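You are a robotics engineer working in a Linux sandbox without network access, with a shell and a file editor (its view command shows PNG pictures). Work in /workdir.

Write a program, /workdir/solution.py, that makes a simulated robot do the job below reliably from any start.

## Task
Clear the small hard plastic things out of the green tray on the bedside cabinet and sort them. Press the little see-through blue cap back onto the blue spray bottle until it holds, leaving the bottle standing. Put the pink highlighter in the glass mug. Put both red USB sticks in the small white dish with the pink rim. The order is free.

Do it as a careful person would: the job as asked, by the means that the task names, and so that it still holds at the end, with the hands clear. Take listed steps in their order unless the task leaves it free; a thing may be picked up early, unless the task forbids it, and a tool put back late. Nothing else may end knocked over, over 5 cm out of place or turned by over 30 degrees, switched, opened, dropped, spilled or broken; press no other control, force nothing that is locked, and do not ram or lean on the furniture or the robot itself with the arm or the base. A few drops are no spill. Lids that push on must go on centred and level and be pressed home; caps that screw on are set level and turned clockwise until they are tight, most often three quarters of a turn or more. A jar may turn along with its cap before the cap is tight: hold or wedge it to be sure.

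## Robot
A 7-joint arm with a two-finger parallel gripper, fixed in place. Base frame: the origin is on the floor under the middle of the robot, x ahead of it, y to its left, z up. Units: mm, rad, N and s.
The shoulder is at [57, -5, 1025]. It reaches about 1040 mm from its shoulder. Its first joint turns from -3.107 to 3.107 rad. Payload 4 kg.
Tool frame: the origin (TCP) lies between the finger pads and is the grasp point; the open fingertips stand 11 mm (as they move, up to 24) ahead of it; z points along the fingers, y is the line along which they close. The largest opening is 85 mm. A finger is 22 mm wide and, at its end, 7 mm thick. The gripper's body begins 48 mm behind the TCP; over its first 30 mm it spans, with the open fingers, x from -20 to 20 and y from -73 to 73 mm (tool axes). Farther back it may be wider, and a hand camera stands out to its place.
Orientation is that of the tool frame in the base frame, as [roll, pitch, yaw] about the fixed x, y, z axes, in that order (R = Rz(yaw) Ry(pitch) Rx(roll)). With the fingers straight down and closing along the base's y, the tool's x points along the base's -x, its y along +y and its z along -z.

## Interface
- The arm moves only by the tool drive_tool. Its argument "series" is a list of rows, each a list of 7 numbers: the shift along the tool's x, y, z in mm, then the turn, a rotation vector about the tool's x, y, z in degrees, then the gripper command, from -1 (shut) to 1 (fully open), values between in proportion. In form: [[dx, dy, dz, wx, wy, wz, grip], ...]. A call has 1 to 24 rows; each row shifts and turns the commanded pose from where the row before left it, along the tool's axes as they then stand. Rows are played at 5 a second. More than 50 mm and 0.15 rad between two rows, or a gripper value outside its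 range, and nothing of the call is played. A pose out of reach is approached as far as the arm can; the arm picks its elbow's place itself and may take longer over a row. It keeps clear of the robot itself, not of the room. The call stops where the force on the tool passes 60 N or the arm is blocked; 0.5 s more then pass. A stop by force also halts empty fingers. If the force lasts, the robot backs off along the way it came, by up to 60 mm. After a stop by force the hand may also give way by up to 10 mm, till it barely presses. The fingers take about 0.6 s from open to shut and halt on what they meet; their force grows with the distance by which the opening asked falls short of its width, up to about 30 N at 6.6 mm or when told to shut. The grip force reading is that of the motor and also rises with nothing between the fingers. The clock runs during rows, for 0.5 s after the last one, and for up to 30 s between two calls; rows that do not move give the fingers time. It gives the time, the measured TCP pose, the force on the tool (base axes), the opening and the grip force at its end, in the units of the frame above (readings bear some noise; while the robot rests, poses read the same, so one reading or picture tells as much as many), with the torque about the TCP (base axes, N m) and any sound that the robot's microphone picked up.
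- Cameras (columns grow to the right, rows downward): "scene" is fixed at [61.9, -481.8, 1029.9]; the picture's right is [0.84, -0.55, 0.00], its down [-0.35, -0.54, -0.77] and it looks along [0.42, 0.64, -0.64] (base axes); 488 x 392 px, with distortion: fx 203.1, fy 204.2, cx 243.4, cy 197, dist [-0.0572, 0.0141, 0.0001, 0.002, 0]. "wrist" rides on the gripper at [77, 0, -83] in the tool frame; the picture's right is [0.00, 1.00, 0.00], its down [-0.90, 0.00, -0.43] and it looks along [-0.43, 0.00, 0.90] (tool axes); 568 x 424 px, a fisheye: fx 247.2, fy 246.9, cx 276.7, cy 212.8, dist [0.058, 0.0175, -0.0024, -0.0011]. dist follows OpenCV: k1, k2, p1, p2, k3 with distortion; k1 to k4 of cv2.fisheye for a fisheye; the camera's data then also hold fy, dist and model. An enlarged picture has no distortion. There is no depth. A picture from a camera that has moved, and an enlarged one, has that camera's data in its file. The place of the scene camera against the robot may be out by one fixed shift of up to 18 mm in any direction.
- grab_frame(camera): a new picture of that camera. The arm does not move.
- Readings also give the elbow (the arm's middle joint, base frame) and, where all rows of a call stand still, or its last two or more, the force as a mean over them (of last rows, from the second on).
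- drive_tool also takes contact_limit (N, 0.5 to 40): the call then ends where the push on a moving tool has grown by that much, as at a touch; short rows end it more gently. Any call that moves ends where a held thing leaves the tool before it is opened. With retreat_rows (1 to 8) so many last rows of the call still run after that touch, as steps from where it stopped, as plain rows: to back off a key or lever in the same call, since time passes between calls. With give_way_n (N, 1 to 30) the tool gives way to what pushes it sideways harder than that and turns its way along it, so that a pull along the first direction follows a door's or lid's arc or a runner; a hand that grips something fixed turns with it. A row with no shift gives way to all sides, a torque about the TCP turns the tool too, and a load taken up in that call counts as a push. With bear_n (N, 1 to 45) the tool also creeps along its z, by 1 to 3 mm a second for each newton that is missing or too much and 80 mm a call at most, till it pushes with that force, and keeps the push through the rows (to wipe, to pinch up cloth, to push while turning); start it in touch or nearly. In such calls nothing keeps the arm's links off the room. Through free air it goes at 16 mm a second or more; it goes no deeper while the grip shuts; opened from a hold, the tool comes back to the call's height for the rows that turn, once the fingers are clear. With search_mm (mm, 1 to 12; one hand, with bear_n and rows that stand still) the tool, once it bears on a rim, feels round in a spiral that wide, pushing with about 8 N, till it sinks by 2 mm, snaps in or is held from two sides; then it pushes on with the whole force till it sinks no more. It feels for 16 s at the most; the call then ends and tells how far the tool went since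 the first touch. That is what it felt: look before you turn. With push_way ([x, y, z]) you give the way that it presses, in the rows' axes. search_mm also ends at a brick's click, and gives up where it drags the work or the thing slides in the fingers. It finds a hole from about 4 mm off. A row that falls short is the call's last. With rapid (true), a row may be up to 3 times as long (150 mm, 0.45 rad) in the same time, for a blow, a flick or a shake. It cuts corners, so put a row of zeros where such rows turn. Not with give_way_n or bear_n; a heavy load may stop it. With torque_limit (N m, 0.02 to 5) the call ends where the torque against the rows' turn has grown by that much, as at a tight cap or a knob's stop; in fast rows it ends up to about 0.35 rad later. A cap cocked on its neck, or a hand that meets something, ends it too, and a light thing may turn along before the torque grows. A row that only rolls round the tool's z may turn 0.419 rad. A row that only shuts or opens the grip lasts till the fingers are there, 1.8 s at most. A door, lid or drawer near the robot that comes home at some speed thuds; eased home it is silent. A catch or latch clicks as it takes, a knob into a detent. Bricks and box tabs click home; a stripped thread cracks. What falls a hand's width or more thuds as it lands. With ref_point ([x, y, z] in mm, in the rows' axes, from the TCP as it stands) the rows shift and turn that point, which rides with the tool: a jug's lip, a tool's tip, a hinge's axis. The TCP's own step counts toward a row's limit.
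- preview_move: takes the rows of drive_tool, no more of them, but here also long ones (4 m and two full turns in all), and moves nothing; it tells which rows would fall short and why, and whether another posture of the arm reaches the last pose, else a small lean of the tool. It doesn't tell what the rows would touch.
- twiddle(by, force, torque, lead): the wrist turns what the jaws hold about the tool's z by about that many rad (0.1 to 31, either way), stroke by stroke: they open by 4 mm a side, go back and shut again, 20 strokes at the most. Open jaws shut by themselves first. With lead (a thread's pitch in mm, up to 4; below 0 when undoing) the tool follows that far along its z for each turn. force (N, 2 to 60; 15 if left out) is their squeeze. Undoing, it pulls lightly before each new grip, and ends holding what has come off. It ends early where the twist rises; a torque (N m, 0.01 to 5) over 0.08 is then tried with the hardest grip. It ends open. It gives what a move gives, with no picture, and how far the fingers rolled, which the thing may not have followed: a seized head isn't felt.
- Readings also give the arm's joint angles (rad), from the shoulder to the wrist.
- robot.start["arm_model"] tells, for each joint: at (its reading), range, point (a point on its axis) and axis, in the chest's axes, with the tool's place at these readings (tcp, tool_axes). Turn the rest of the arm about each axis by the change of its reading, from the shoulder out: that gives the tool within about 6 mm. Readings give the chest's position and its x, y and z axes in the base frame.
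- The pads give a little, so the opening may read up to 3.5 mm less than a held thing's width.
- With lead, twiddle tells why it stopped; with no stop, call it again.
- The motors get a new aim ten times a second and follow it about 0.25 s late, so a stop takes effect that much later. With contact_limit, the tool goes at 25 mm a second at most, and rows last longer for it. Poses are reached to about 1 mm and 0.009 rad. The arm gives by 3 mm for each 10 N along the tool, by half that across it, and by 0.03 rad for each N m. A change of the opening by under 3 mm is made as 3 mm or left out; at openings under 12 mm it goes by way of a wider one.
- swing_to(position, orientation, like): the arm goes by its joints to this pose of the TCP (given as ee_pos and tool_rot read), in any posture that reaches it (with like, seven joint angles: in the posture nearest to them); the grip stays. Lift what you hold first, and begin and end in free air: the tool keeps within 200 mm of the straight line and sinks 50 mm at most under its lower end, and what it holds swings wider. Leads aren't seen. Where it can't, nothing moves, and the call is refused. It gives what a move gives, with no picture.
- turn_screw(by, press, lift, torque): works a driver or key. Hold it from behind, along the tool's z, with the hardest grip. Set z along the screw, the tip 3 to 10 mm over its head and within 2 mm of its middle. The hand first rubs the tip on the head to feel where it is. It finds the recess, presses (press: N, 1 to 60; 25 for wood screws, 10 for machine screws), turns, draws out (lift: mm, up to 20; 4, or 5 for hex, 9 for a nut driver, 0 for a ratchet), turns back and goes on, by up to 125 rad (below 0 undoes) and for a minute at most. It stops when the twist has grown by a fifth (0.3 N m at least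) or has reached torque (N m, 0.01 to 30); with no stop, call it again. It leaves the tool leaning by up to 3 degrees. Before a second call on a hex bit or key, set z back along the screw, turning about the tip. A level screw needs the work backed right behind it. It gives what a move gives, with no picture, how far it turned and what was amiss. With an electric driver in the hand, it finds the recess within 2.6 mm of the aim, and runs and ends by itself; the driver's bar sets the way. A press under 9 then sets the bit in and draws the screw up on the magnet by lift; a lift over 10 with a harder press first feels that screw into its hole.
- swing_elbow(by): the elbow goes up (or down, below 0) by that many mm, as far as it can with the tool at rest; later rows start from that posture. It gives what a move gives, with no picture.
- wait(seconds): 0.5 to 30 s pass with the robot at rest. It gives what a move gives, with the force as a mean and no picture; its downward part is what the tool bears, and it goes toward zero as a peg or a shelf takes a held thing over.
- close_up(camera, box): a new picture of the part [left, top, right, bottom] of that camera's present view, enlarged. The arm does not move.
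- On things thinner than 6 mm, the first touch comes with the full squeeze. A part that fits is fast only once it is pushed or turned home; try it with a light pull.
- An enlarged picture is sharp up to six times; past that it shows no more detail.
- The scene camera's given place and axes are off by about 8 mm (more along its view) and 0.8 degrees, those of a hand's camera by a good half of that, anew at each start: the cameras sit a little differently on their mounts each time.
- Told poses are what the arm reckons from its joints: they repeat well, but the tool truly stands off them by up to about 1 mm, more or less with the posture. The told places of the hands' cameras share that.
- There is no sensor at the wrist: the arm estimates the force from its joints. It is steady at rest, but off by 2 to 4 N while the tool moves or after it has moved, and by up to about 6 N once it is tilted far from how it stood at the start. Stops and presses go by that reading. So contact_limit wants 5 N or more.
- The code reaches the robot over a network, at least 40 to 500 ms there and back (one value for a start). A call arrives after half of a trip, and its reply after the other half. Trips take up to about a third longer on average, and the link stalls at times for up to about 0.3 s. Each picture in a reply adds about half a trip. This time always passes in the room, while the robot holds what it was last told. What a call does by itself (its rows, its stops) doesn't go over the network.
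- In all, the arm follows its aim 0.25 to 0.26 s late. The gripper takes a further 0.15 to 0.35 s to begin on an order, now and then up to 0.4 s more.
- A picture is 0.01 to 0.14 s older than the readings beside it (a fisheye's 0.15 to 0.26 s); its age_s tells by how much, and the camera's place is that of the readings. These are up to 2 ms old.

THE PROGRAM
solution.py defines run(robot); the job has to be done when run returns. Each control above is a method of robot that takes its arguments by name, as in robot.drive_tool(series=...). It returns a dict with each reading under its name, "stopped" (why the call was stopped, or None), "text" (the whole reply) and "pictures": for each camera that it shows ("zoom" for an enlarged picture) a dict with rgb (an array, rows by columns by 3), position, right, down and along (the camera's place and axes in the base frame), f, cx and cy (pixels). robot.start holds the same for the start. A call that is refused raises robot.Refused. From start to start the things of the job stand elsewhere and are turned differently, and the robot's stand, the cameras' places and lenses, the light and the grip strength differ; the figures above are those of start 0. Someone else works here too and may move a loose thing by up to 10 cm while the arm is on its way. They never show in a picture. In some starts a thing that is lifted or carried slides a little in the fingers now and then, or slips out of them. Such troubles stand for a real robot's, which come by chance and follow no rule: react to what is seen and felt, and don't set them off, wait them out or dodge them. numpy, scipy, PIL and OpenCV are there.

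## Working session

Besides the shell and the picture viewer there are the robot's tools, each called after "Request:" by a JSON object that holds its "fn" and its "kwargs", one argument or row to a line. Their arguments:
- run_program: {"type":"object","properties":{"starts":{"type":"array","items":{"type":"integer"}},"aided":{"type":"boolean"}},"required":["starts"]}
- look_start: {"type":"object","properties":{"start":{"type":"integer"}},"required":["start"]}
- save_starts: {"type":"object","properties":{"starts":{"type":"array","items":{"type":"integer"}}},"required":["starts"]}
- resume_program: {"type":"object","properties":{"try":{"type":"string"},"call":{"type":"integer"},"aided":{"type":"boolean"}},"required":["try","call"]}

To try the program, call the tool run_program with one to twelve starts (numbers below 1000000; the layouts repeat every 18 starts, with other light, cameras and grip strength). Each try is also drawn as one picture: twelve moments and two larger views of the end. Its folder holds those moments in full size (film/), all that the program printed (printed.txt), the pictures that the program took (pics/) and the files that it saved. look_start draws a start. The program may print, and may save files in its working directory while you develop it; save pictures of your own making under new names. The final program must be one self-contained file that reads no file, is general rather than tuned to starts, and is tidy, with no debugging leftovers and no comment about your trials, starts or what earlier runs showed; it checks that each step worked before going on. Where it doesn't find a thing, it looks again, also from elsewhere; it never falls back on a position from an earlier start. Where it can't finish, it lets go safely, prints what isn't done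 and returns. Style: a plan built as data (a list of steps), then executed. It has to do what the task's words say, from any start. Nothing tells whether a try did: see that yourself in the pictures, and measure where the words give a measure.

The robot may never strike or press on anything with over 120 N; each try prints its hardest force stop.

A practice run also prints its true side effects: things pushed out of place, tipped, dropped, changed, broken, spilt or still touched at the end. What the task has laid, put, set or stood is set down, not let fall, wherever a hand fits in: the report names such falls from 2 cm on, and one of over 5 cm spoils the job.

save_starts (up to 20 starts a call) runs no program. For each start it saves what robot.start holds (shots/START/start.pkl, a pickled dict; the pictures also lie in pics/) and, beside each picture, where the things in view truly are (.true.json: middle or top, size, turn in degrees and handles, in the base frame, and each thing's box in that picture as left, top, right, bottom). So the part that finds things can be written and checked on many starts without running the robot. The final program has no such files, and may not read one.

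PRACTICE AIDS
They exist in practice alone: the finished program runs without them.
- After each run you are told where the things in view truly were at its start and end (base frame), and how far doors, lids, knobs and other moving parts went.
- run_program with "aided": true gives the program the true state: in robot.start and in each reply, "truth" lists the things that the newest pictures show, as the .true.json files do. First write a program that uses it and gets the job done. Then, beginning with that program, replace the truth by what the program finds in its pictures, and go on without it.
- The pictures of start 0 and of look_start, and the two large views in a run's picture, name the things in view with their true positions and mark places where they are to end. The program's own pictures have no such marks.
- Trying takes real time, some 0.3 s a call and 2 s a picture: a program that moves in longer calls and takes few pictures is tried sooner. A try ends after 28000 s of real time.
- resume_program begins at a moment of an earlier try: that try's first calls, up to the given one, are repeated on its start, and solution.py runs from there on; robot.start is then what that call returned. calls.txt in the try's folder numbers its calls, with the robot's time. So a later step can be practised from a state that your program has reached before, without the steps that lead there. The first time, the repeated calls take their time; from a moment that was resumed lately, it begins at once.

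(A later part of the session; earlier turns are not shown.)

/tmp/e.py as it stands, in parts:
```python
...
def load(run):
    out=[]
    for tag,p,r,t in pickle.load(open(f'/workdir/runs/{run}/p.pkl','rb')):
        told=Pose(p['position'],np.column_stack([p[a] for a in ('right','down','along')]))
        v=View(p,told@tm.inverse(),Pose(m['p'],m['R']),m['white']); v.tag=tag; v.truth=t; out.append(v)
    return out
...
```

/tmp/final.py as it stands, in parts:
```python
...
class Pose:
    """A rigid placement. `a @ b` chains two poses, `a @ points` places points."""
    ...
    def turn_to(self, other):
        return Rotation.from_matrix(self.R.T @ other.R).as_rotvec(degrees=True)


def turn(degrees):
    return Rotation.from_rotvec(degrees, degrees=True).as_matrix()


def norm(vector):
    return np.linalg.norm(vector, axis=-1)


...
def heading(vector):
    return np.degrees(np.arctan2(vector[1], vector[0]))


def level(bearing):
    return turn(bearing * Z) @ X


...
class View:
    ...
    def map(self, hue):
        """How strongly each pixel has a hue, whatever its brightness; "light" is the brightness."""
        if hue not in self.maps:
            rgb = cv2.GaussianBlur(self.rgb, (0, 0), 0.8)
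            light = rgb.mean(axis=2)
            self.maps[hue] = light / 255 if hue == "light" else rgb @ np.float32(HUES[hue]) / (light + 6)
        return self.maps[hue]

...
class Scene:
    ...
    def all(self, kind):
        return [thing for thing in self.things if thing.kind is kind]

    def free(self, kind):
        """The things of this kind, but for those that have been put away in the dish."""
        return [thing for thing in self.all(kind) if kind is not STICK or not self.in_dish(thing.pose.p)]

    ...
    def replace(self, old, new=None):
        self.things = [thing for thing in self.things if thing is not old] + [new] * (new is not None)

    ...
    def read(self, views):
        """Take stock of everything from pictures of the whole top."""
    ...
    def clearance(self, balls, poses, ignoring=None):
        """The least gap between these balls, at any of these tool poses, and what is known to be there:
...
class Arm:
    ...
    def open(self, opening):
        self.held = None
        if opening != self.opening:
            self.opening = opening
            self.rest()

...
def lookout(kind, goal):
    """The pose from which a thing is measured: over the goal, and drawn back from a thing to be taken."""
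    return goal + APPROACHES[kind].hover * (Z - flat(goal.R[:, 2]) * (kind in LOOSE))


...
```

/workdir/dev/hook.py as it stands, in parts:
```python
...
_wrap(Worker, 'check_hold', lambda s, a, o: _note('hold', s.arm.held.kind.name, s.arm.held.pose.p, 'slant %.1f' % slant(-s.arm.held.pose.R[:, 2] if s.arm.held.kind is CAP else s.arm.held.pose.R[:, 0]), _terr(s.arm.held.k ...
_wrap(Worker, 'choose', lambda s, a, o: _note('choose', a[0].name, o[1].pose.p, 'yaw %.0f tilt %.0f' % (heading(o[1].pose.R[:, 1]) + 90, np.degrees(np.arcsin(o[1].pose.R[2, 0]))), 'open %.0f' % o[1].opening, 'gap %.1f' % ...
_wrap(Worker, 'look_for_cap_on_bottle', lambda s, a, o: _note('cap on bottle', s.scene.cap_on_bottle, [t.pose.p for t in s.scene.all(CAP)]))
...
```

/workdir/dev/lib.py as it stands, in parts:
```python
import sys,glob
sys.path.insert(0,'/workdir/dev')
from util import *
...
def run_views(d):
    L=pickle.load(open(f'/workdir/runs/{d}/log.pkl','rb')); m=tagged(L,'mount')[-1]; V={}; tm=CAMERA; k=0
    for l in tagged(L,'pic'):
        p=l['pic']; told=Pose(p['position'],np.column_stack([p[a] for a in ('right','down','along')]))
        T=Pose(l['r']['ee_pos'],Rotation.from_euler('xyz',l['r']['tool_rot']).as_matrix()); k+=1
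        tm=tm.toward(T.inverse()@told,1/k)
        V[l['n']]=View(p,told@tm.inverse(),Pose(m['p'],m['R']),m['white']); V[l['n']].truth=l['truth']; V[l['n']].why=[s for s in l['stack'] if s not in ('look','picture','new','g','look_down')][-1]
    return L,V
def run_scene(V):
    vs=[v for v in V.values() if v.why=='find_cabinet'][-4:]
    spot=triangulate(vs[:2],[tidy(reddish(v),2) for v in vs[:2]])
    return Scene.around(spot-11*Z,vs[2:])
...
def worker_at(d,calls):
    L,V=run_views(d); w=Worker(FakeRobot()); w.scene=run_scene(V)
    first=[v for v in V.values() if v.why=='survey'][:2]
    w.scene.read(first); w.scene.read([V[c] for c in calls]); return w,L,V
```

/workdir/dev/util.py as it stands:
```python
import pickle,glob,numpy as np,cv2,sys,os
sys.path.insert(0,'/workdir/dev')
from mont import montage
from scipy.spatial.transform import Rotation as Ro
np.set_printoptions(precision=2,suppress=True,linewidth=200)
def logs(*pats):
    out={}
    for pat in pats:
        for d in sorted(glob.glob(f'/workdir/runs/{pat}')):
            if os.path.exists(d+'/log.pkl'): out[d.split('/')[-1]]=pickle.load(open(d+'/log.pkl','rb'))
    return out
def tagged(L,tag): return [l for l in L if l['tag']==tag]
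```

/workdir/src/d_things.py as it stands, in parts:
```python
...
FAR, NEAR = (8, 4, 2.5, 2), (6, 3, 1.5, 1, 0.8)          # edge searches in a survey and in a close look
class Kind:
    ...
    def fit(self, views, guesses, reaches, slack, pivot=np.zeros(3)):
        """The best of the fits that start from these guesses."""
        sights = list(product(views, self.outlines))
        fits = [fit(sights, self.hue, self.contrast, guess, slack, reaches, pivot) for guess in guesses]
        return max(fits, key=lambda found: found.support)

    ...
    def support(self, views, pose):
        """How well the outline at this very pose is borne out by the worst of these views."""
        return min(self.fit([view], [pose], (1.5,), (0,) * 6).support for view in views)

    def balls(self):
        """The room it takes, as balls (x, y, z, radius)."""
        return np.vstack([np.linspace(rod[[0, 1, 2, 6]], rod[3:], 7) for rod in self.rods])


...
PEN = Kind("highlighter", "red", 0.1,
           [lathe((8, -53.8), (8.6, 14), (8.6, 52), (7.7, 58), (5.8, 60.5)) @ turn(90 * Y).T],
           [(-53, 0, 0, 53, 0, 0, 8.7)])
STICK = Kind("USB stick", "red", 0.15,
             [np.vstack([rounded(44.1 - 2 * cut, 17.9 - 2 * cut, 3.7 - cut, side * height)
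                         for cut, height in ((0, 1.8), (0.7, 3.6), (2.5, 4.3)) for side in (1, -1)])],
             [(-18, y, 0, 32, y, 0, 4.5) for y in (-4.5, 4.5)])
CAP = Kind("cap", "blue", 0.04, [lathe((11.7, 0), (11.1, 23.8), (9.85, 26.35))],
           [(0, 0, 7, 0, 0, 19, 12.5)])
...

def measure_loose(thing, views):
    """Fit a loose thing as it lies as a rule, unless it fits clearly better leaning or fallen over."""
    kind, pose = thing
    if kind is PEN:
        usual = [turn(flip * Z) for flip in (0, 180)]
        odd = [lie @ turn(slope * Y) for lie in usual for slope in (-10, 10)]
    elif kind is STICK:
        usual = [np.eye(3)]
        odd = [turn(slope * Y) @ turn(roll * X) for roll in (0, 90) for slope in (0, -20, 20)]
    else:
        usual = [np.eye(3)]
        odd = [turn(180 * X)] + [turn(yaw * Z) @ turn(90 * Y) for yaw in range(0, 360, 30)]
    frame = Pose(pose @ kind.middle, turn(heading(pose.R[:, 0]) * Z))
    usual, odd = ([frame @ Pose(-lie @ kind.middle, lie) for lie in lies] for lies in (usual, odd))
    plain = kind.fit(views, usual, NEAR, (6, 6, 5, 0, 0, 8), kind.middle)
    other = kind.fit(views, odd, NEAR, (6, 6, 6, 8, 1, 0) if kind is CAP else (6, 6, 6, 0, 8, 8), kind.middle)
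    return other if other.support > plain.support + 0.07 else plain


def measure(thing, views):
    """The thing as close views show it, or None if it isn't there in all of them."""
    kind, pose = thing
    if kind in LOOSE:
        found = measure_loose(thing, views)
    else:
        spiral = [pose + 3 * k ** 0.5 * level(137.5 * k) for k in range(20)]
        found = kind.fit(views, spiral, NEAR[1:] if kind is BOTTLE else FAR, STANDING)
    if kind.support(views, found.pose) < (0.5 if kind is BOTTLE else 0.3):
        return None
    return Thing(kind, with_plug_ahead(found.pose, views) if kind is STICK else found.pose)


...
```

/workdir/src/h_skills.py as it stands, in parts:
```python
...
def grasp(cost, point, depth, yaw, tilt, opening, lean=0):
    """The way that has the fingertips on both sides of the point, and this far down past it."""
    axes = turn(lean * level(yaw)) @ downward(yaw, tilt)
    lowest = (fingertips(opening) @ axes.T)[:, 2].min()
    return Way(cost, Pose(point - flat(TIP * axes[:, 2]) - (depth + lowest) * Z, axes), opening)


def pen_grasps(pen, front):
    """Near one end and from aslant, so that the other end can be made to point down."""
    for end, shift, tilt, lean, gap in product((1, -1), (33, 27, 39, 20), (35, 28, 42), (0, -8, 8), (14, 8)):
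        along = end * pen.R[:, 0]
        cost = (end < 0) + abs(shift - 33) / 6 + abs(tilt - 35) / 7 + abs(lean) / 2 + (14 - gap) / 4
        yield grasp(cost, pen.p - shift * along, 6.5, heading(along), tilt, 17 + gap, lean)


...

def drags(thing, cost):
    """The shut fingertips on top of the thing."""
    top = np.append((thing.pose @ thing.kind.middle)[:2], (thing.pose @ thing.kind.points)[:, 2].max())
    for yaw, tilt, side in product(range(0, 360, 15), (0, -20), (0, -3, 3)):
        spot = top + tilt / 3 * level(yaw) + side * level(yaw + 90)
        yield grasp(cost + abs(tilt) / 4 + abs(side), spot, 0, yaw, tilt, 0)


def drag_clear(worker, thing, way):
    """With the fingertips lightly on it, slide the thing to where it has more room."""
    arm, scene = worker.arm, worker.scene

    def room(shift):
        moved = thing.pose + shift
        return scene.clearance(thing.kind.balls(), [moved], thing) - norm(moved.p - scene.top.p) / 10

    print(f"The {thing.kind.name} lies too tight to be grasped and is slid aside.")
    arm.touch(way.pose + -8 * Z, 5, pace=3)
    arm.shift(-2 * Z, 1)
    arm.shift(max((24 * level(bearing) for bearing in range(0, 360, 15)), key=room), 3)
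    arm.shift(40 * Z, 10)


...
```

View /tmp/a.png

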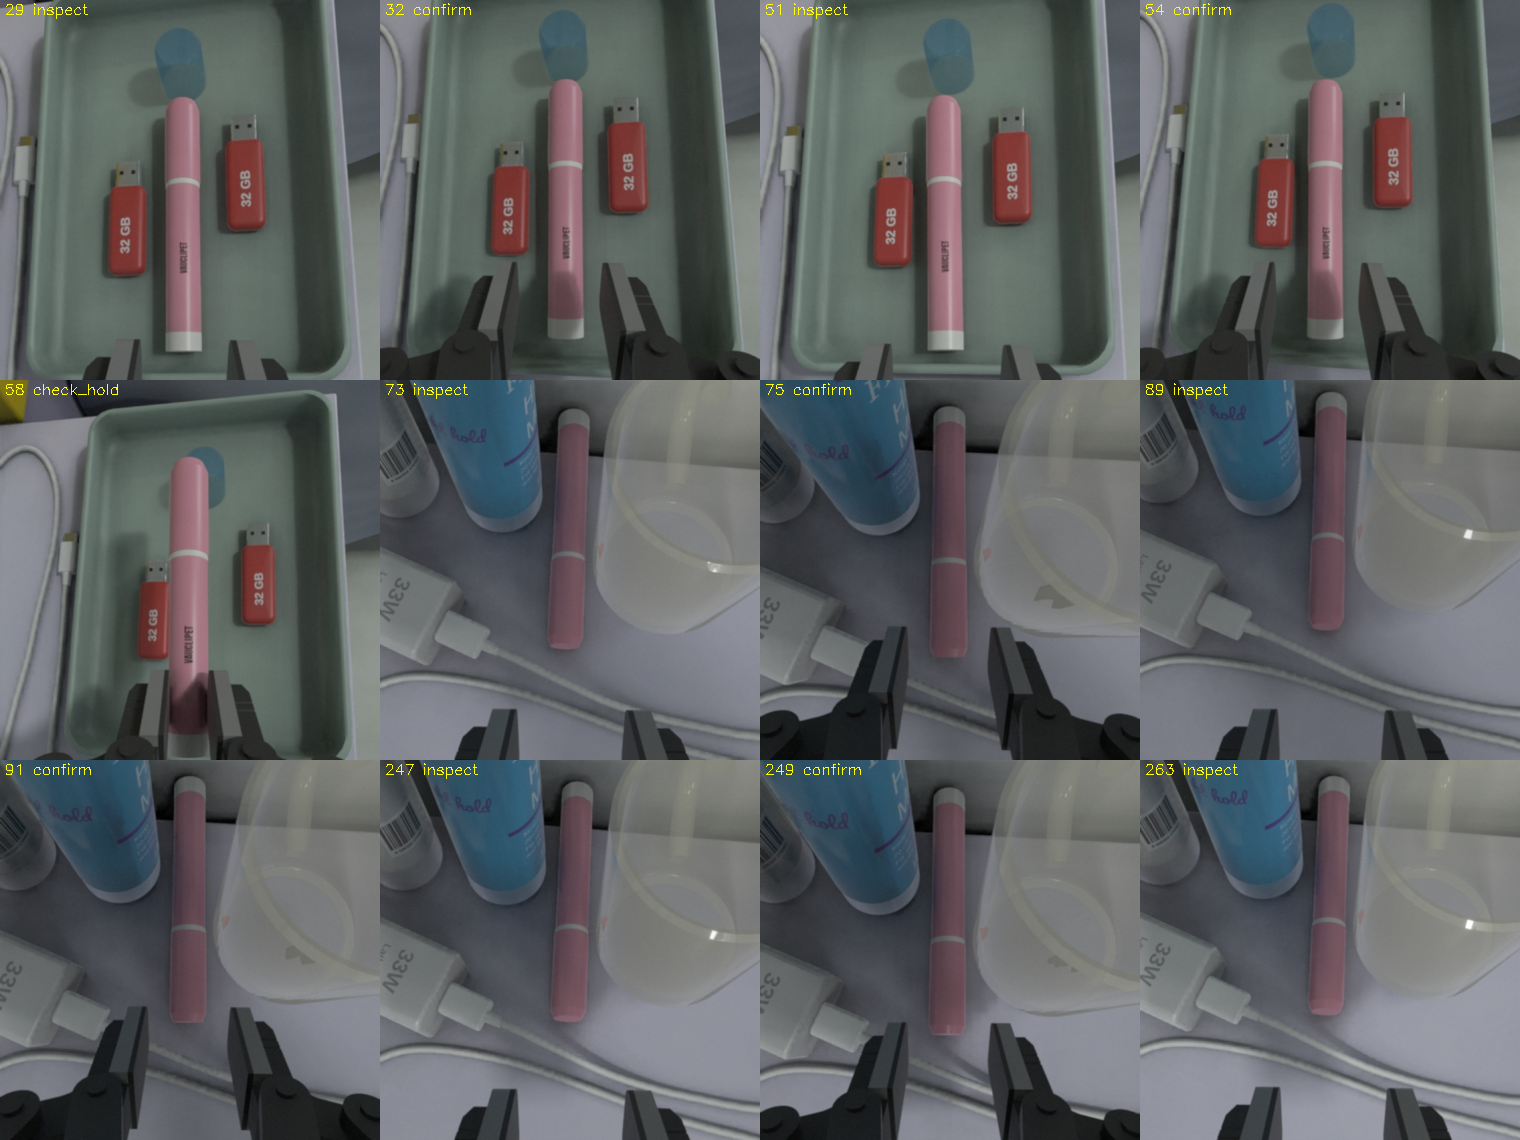

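```bash
cd /workdir && cat > dev/sub.py <<'E'
def sub(p,*pairs):
    s=open(p).read()
    for a,b in pairs:
        assert s.count(a)==1,(p,a,s.count(a))
        s=s.replace(a,b)
    open(p,'w').write(s)
E
python3 - <<'E'
import sys; sys.path.insert(0,'dev')
from sub import sub
s=open('src/d_things.py').read()
old=s[s.index('def measure_loose'):s.index('def measure(thing')]
new='''def measure_loose(thing, views):
    """Fit a loose thing as it lies as a rule, unless it fits clearly better leaning or fallen over."""
    def best(middles, lies, turns):
        guesses = [Pose(middle, bearing) @ Pose(-lie @ kind.middle, lie) for middle in middles for lie in lies]
        return kind.fit(views, guesses, NEAR, (6, 6, 5) + turns, kind.middle)

    kind, pose = thing
    bearing, usual, shifts = turn(heading(pose.R[:, 0]) * Z), [np.eye(3)], (0,)
    if kind is PEN:
        usual, shifts = [turn(flip * Z) for flip in (0, 180)], (0, -11, 11, -22, 22, -33, 33)
        odd = [lie @ turn(slope * Y) for lie in usual for slope in (-10, 10)]
    elif kind is STICK:
        odd = [turn(slope * Y) @ turn(roll * X) for roll in (0, 90) for slope in (0, -20, 20)]
    else:
        odd = [turn(180 * X)] + [turn(yaw * Z) @ turn(90 * Y) for yaw in range(0, 360, 30)]
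    plain = best([pose @ (kind.middle + shift * X) for shift in shifts], usual, (0, 0, 8))
    other = best([pose @ kind.middle, plain.pose @ kind.middle], odd, (8, 1, 0) if kind is CAP else (0, 8, 8))
    return other if other.support > plain.support + 0.07 else plain


'''
sub('src/d_things.py',(old,new))
s=open('src/h_skills.py').read()
old=s[s.index('def drags('):s.index('def drag_clear')]
new='''def drags(thing, cost):
    """The shut fingertips on top of the thing; on the highlighter, also near its ends."""
    kind, pose = thing
    rise = (kind.points - kind.middle) @ pose.R[2]
    shifts = (0, -42, 42) if kind is PEN else (0,)
    for shift, yaw, tilt, side in product(shifts, range(0, 360, 15), (0, -20, 20), (0, -3, 3)):
        top = pose @ (kind.middle + shift * X) + (8.6 if kind is PEN else rise.max()) * Z
        spot = top + tilt / 3 * level(yaw) + side * level(yaw + 90)
        yield grasp(cost + abs(shift) / 10 + abs(tilt) / 4 + abs(side), spot, 0, yaw, tilt, 0)


'''
sub('src/h_skills.py',(old,new),('(33, 27, 39, 20)','(33, 27, 39, 20, 45)'))
E
cat > /tmp/t7.py <<'E'
import sys; sys.path.insert(0,'/workdir/dev')
from lib import *
import time
np.set_printoptions(precision=1,suppress=True)
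w,L,V=worker_at('026_start41',(65,67)); t=w.scene.free(PEN)[0]; t0=time.time(); s=measure(t,[V[71],V[73]]); print(time.time()-t0); w.scene.replace(t,s)
print(t.pose.p,s.pose.p,PEN.support([V[71],V[73]],s.pose))
t0=time.time()
R=[]
for way in list(drags(s,30))+list(pen_grasps(s.pose,w.scene.front)):
    desc=[way.pose + share * 65 * Z for share in (0, 0.1, 0.22, 0.4, 0.62, 1)]+[lookout(PEN,way.pose)]
    if all(map(w.arm.reaches,desc)): R.append((w.scene.clearance(w.balls(way.opening),desc,s),way))
print(time.time()-t0,len(R))
for op in (0,1):
  for g,way in sorted([r for r in R if bool(r[1].opening)==op],key=lambda r:-r[0])[:5]: print('%.1f'%g,'cost %.1f'%way.cost,way.pose.p,'yaw %.0f tilt %.0f' % (heading(way.pose.R[:, 1]) + 90, np.degrees(np.arcsin(way.pose.R[2, 0]))),way.opening)
E
python3 /tmp/t7.py
```

```text
0.6105303764343262
[643.9 163.1 486.4] [650.9 172.2 479.1] 0.5070422535211268
2.24843692779541 572
-5.8 cost 42.2 [618.5 141.8 514.3] yaw 0 tilt 20 0
-5.8 cost 42.2 [620.2 135.4 514.3] yaw 30 tilt 20 0
-5.8 cost 42.2 [620.2 135.4 514.3] yaw 210 tilt -20 0
-5.9 cost 42.2 [619.3 135.5 514.3] yaw 15 tilt 20 0
-5.9 cost 42.2 [617.8 141.3 514.3] yaw 15 tilt 20 0
0.5 cost 9.5 [607.5 128.8 500.4] yaw 47 tilt 41 25
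0.0 cost 8.5 [608.9 130.7 501.2] yaw 47 tilt 35 25
-0.4 cost 9.5 [610.5 132.7 501.6] yaw 47 tilt 28 25
-0.5 cost 5.5 [609.4 127.1 498.1] yaw 47 tilt 42 25
-1.1 cost 9.5 [611.2 125.4 500.4] yaw 47 tilt 41 25
```

```bash
cd /workdir && python3 - <<'E'
import sys; sys.path.insert(0,'dev')
from sub import sub
s=open('src/h_skills.py').read()
old=s[s.index('def drags('):s.index('def drag_clear')]
new='''def drags(thing, cost):
    """The shut fingertips on top of the thing."""
    kind, pose = thing
    top = np.append((pose @ kind.middle)[:2], (pose @ kind.points)[:, 2].max())
    for yaw, tilt, side in product(range(0, 360, 15), (0, -20), (0, -3, 3)):
        spot = top + tilt / 3 * level(yaw) + side * level(yaw + 90)
        yield grasp(cost + abs(tilt) / 4 + abs(side), spot, 0, yaw, tilt, 0)


'''
sub('src/h_skills.py',(old,new),('(35, 28, 42)','(35, 28, 42, 52)'))
E
python3 /tmp/t7.py | tail -5
cat > /tmp/t8.py <<'E'
# regression of close measurement on logged inspections
import sys; sys.path.insert(0,'/workdir/dev')
from lib import *
from multiprocessing import Pool
np.set_printoptions(precision=1,suppress=True)
def one(d):
    L,V=run_views(d); sc=run_scene(V); out=[]; ns=sorted(V)
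    S=[n for n in ns if V[n].why=='survey']
    for a,b in zip(S[::2],S[1::2]):
        sc.read([V[a],V[b]])
        nxt=[n for n in ns if n>b][:3]
        if len(nxt)==3 and [V[n].why for n in nxt]==['inspect','inspect','confirm']:
            c=[l for l in tagged(L,'confirm') if l['n']==nxt[2]][0]
            ts=[t for t in sc.things if t.kind.name==c['kind']]
            if not ts: continue
            t=min(ts,key=lambda t:norm(t.pose.p-c['p'])); s=measure(t,[V[n] for n in nxt[:2]])
            dev=norm(s.pose.p-c['p']) if s else 99; ang=norm(s.pose.turn_to(Pose(c['p'],c['R']))) if s else 0
            out.append((c['kind'][:3],round(dev,1),round(ang) if t.kind is not CAP else 0))
    return d,out
with Pool(8) as p:
    for d,o in p.map(one,[d.split('/')[-1] for d in sorted(glob.glob('/workdir/runs/02[56]*'))]): print(d,[(k,float(a),b) for k,a,b in o])
E
OMP_NUM_THREADS=1 python3 /tmp/t8.py
```

```text
1.0 cost 10.9 [605.9 126.4 498.6] yaw 47 tilt 51 25
0.8 cost 6.9 [607.4 125.  496.3] yaw 47 tilt 52 25
0.5 cost 9.5 [607.5 128.8 500.4] yaw 47 tilt 41 25
0.2 cost 10.9 [608.9 123.6 498.6] yaw 47 tilt 51 25
0.0 cost 8.5 [608.9 130.7 501.2] yaw 47 tilt 35 25
Still running in the background as job /tmp/bash_jobs.1000/249c2464afb4 (pid 5906).
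```

```bash
kill -- -$(cat /tmp/bash_jobs.1000/249c2464afb4/pid); cd /workdir && nproc && python3 - <<'E'
s=open('/tmp/t8.py').read()
s=s.replace("with Pool(8) as p:","if 1:").replace("p.map(","map(").replace("02[56]*","026*")
open('/tmp/t8.py','w').write(s)
E
timeout 500 python3 /tmp/t8.py
```

```text
2
026_start36 [('hig', 0.1, 0), ('hig', 0.1, 0), ('USB', 0.0, 0), ('USB', 0.0, 0), ('cap', 0.0, 0)]
026_start37 [('hig', 0.0, 0), ('hig', 0.0, 0), ('USB', 0.0, 0), ('USB', 0.0, 0), ('USB', 0.0, 0), ('cap', 0.1, 0)]
026_start38 [('hig', 0.0, 0), ('hig', 0.0, 0), ('USB', 0.0, 0), ('USB', 0.0, 0), ('USB', 0.0, 0), ('cap', 0.0, 0)]
026_start39 [('hig', 0.1, 0), ('hig', 0.0, 0), ('USB', 0.0, 0), ('USB', 0.0, 0), ('cap', 0.0, 0)]
026_start40 [('hig', 0.1, 0), ('hig', 0.1, 0), ('USB', 0.1, 0), ('USB', 0.0, 0), ('USB', 0.0, 0), ('cap', 0.0, 0)]
026_start41 [('hig', 0.0, 0), ('hig', 0.0, 0), ('hig', 22.5, 0), ('hig', 28.5, 0), ('USB', 0.0, 0), ('USB', 0.0, 0), ('USB', 0.0, 0), ('USB', 0.0, 0), ('cap', 0.1, 0), ('hig', 23.7, 0), ('hig', 31.9, 179), ('hig', 28.6, 1), ('hig', 23.8, 0), ('hig', 25.2, 0), ('hig', 27.4, 0), ('hig', 32.8, 179)]
```

```bash
cd /workdir && grep -vE "SETBACK in|read top" runs/021_start20/notes.txt | cut -c1-170 | head -26; python3 - <<'E'
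import pickle,numpy as np,glob
np.set_printoptions(precision=1,suppress=True,linewidth=200)
# TCP height and width at each pen grip
for d in sorted(glob.glob('/workdir/runs/02[0156]*')):
    L=pickle.load(open(d+'/log.pkl','rb')); out=[]
    for i,l in enumerate(L):
        if l['tag']=='confirm' and l['kind']=='highlighter':
            M=[m for m in L[i:i+25] if m['tag']=='move'][:5]
            g=[k for k,m in enumerate(M) if m['name']=='drive_tool' and m['kw']['series'][0][6]==-1]
            if g: 
                m=M[g[0]]; n=M[g[0]+1]
                out.append((m['r']['ee_pos'][2],m['r']['gripper_width'],n['r']['gripper_width'],m['r']['gripper_force']))
    print(d[-11:],out)
E
```

```text
[6] mount True [ 6.4  1.  -5.1]
[18] choose highlighter [627.8 -64.1 508.3] yaw -46 tilt 35 open 25 gap 4.0
[24] inspect highlighter (array([662.2, -95.1, 485.1]), array([ 1.2, -0.1,  1.1]), 'yaw -45.0', [0.0, 0.0, 1.0], ['0.99', '0.85'])
[24] choose highlighter [622.7 -59.6 507.6] yaw -45 tilt 35 open 31 gap 6.2
[27] confirm highlighter True 0.97 [-0.3 -0.3  0.2] off: ['0.08', '0.31', '0.14', '0.15', '0.31', '0.01']
[30] DROP highlighter [622.  -59.2 529.5]
[33] SETBACK pick the highlighter slipped out of the fingers
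[40] choose highlighter [628.3 -62.5 508.7] yaw -47 tilt 35 open 31 gap 2.6
[46] inspect highlighter (array([662. , -94. , 485.2]), array([1. , 0. , 1.2]), 'yaw -46.0', [0.0, 0.0, 1.0], ['0.97', '0.97'])
[46] choose highlighter [623.2 -57.8 507.6] yaw -46 tilt 35 open 31 gap 5.8
[48] confirm highlighter True 0.97 [-0.2 -0.3  0.2] off: ['0.14', '0.28', '0.20', '0.20', '0.27', '0.00']
[51]     drive_tool {} stopped in row 6: the held thing left the too [] [623.  -57.5 553.2] [ 0.9  0.4 -2.3] 0.0
[52] SETBACK pick the highlighter slipped out of the fingers
[59] choose highlighter [630.  -45.1 505.2] yaw -47 tilt 42 open 31 gap 3.7
[65] inspect highlighter (array([663.2, -80.8, 485.3]), array([0.2, 0.2, 1.3]), 'yaw -46.9', [0.0, 0.0, 1.0], ['0.66', '0.83'])
[65] choose highlighter [629.5 -44.9 504.2] yaw -47 tilt 42 open 31 gap 3.1
[67] confirm highlighter True 0.80 [ 0.3 -0.2  0.3] off: ['0.15', '0.14', '0.26', '0.17', '0.10', '0.07']
[70]     drive_tool {} stopped in row 6: the held thing left the too [] [629.5 -44.8 550. ] [ 0.   0.9 -4.1] 0.0
[71] SETBACK pick the highlighter slipped out of the fingers
[79] choose highlighter [628.7 -47.2 506. ] yaw -46 tilt 35 open 31 gap 4.6
[85] inspect highlighter (array([659.3, -77. , 494.5]), array([ 1.3, -0. , -0.5]), 'yaw -45.2', [-0.18, 0.0, 0.98], ['0.82', '0.82'])
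[85] choose highlighter [626.6 -44.1 520.1] yaw -45 tilt 35 open 31 gap 12.1
[87] confirm highlighter True 0.79 [-0.1 -0.  -0.2] off: ['0.08', '0.14', '0.11', '0.04', '0.07', '0.06']
[90]     drive_tool {} stopped in row 5: the held thing left the too [] [626.5 -43.9 565.6] [ 1.8  0.8 -2.8] 0.0
[91] SETBACK pick the highlighter slipped out of the fingers
[99] choose USB stick [ 655.1 -130.   505. ] yaw 136 tilt 12 open 25 gap 6.3
020_start13 [(503.7, 15.5, 15.5, 23.9)]
020_start14 [(507.1, 16.0, 16.0, 32.9)]
020_start15 [(508.0, 15.8, 15.8, 39.6)]
020_start16 [(506.4, 16.0, 16.0, 40.7)]
020_start19 [(507.7, 16.0, 16.0, 37.8)]
020_start24 [(505.1, 16.1, 16.1, 29.8)]
021_start20 [(507.5, 16.0, 16.0, 23.6), (508.1, 16.0, 0.0, 23.7), (504.5, 15.5, 0.0, 24.0), (520.6, 15.5, 0.0, 23.7), (520.8, 16.0, 16.0, 23.9)]
021_start21 [(507.0, 15.9, 15.9, 19.9), (507.5, 15.9, 15.9, 19.6)]
021_start22 [(507.3, 16.0, 16.0, 34.9), (507.3, 16.0, 16.0, 34.9)]
021_start23 [(508.0, 16.0, 16.0, 25.1), (508.2, 16.0, 16.0, 25.1)]
025_start21 [(506.8, 15.9, 15.9, 19.7)]
025_start27 [(507.3, 16.1, 16.1, 32.8)]
025_start34 [(504.4, 15.6, 15.6, 24.2)]
025_start35 [(507.1, 16.0, 16.0, 37.5)]
026_start36 [(506.8, 15.9, 15.9, 31.4), (507.2, 15.9, 15.9, 31.7)]
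026_start37 [(507.3, 15.8, 15.8, 38.6), (506.9, 15.8, 15.8, 38.7)]
026_start38 [(507.6, 15.9, 15.9, 20.6), (507.3, 15.9, 15.9, 21.2)]
026_start39 [(507.7, 16.1, 16.1, 26.6), (507.4, 16.1, 16.1, 26.2)]
026_start40 [(508.0, 16.1, 16.1, 41.1), (506.9, 16.1, 16.1, 40.6)]
026_start41 [(508.5, 16.0, 13.6, 34.2), (508.4, 16.0, 16.0, 33.7)]
```

```bash
cd /workdir && ls && wc -l src/*.py && cat dev/build.sh && cat src/a_geometry.py src/b_models.py
```

```text
dev
pics
runs
shots
solution.py
src
start0
   94 src/a_geometry.py
   37 src/b_models.py
  160 src/c_vision.py
  234 src/d_things.py
  133 src/e_scene.py
  146 src/f_arm.py
  205 src/g_worker.py
  291 src/h_skills.py
 1300 total
#!/bin/bash
cd /workdir; cat src/*.py > /tmp/final.py; python3 -c "exec(open('/tmp/final.py').read())" || exit 1
if [ "$1" = final ]; then cp /tmp/final.py solution.py; else cat /tmp/final.py dev/hook.py > solution.py; fi; wc -l solution.py
"""Clear the tray: cap onto the spray bottle, highlighter into the mug, USB sticks into the dish.

Things are found by colour in the wrist camera and measured by fitting their outlines. The camera's
mount and colour cast are first measured on the gripper itself. Lengths are in mm, angles in degrees.
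"""
from collections import namedtuple
from contextlib import suppress
from itertools import product

import cv2
import numpy as np
from scipy.ndimage import gaussian_filter, gaussian_filter1d, map_coordinates
from scipy.spatial.transform import Rotation

X, Y, Z = np.eye(3)


class Setback(Exception):
    """A step did not work out; it may be tried again."""


# ---------------------------------------------------------------- geometry

class Pose:
    """A rigid placement. `a @ b` chains two poses, `a @ points` places points."""

    def __init__(self, position=(0, 0, 0), axes=np.eye(3)):
        self.p, self.R = np.array(position, float), np.array(axes, float)

    def __matmul__(self, other):
        if isinstance(other, Pose):
            return Pose(self @ other.p, self.R @ other.R)
        return np.asarray(other) @ self.R.T + self.p

    def __add__(self, shift):
        return Pose(self.p + shift, self.R)

    def inverse(self):
        return Pose(-self.R.T @ self.p, self.R.T)

    def toward(self, other, share):
        return Pose(self.p + share * (other.p - self.p), self.R @ turn(share * self.turn_to(other)))

    def turn_to(self, other):
        return Rotation.from_matrix(self.R.T @ other.R).as_rotvec(degrees=True)


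def turn(degrees):
    return Rotation.from_rotvec(degrees, degrees=True).as_matrix()


def norm(vector):
    return np.linalg.norm(vector, axis=-1)


def unit(vector):
    return vector / np.maximum(norm(vector), 1e-9)[..., None]


def heading(vector):
    return np.degrees(np.arctan2(vector[1], vector[0]))


def level(bearing):
    return turn(bearing * Z) @ X


def wrapped(angle):
    return (angle + 180) % 360 - 180


def flat(vector):
    return vector * (X + Y)


def downward(yaw, tilt):
    """Tool axes: fingers down, camera on the side `yaw`, fingers swung toward that side by `tilt`."""
    return turn(yaw * Z) @ np.diag([1.0, -1.0, -1.0]) @ turn(tilt * Y)


def arc(radius, height, start=0, end=360, count=72):
    angles = np.radians(np.linspace(start, end, count))
    return np.column_stack([radius * np.cos(angles), radius * np.sin(angles), np.full(count, height)])


def lathe(*profile):
    """Points on a round body about z, from its (radius, height) pairs."""
    return np.vstack([arc(radius, height) for radius, height in profile])


def box(low, high):
    return np.array(list(product(*zip(low, high))), float)


# ---------------------------------------------------------------- the hand

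CAMERA = Pose((77, 0, -83.3), turn(-25.49 * Y) @ turn(90 * Z))


def mirrored(*edges):
    """Straight edges (start, end, darker side) of one half of the gripper, and those of the other."""
    return [(np.linspace(start, end, 12) * half, np.array(dark) * half)
            for start, end, dark in edges for half in ((1, 1, 1), (1, -1, 1))]


OPEN_EDGES = mirrored(((11, 49.24, -23.5), (11, 49.24, -7.5), Y),        # the pad's light side face
                      ((11, 44.15, -23.5), (11, 44.15, 4.5), -Y),
                      ((11, 44.9, -26.59), (11, 48.4, -26.59), -Z),
                      ((-11, 42.66, -23.5), (-11, 42.66, 4.5), Y),       # its far edge and its tip
                      ((-5, 42.66, 10.94), (5, 42.66, 10.94), Y),
                      ((9.78, 6.7, -48.48), (9.78, 14, -48.48), -Z),     # the palm and its notch
                      ((9.78, 1, -50.34), (9.78, 4.8, -49.31), -Z))
SHUT_EDGES = mirrored(((11, 5.67, -10.5), (11, 5.67, 9.5), Y),
                      ((11, 1.5, -13.59), (11, 4.8, -13.59), -Z))

TIP = 24.3          # how far the fingertips stand ahead of the TCP when they grip
FULLY_OPEN = 85


def hand_balls(opening):
    """The fingers, palm, camera and wrist as balls (x, y, z, radius) in the tool frame."""
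    half = opening / 2
    finger = [(x, half + 3.4, z, 3.5) for x in (-7.5, 0, 7.5) for z in (TIP - 3.5, 14, 7, 0, -8)]
    finger += [(x, half + min(9.5, 17 - 0.7 * z), z, 4.5) for x in (-3.5, 3.5) for z in (16, 10, 3, -5, -13)]
    finger += [(0, half + 14, -24, 13), (0, half + 31, -36, 13), (8, half + 12, -42, 13),
               (-8, half + 12, -42, 13), (0, 50, -65, 22), (0, 20, -68, 22)]
    trunk = [(77, 0, -92, 24), (50, 0, -110, 26), (0, 0, -100, 40)]
    trunk += [(0, 0, z, 48) for z in range(-310, -130, 40)]
    return np.vstack([finger, np.array(finger) * (1, -1, 1, 1), trunk])
```

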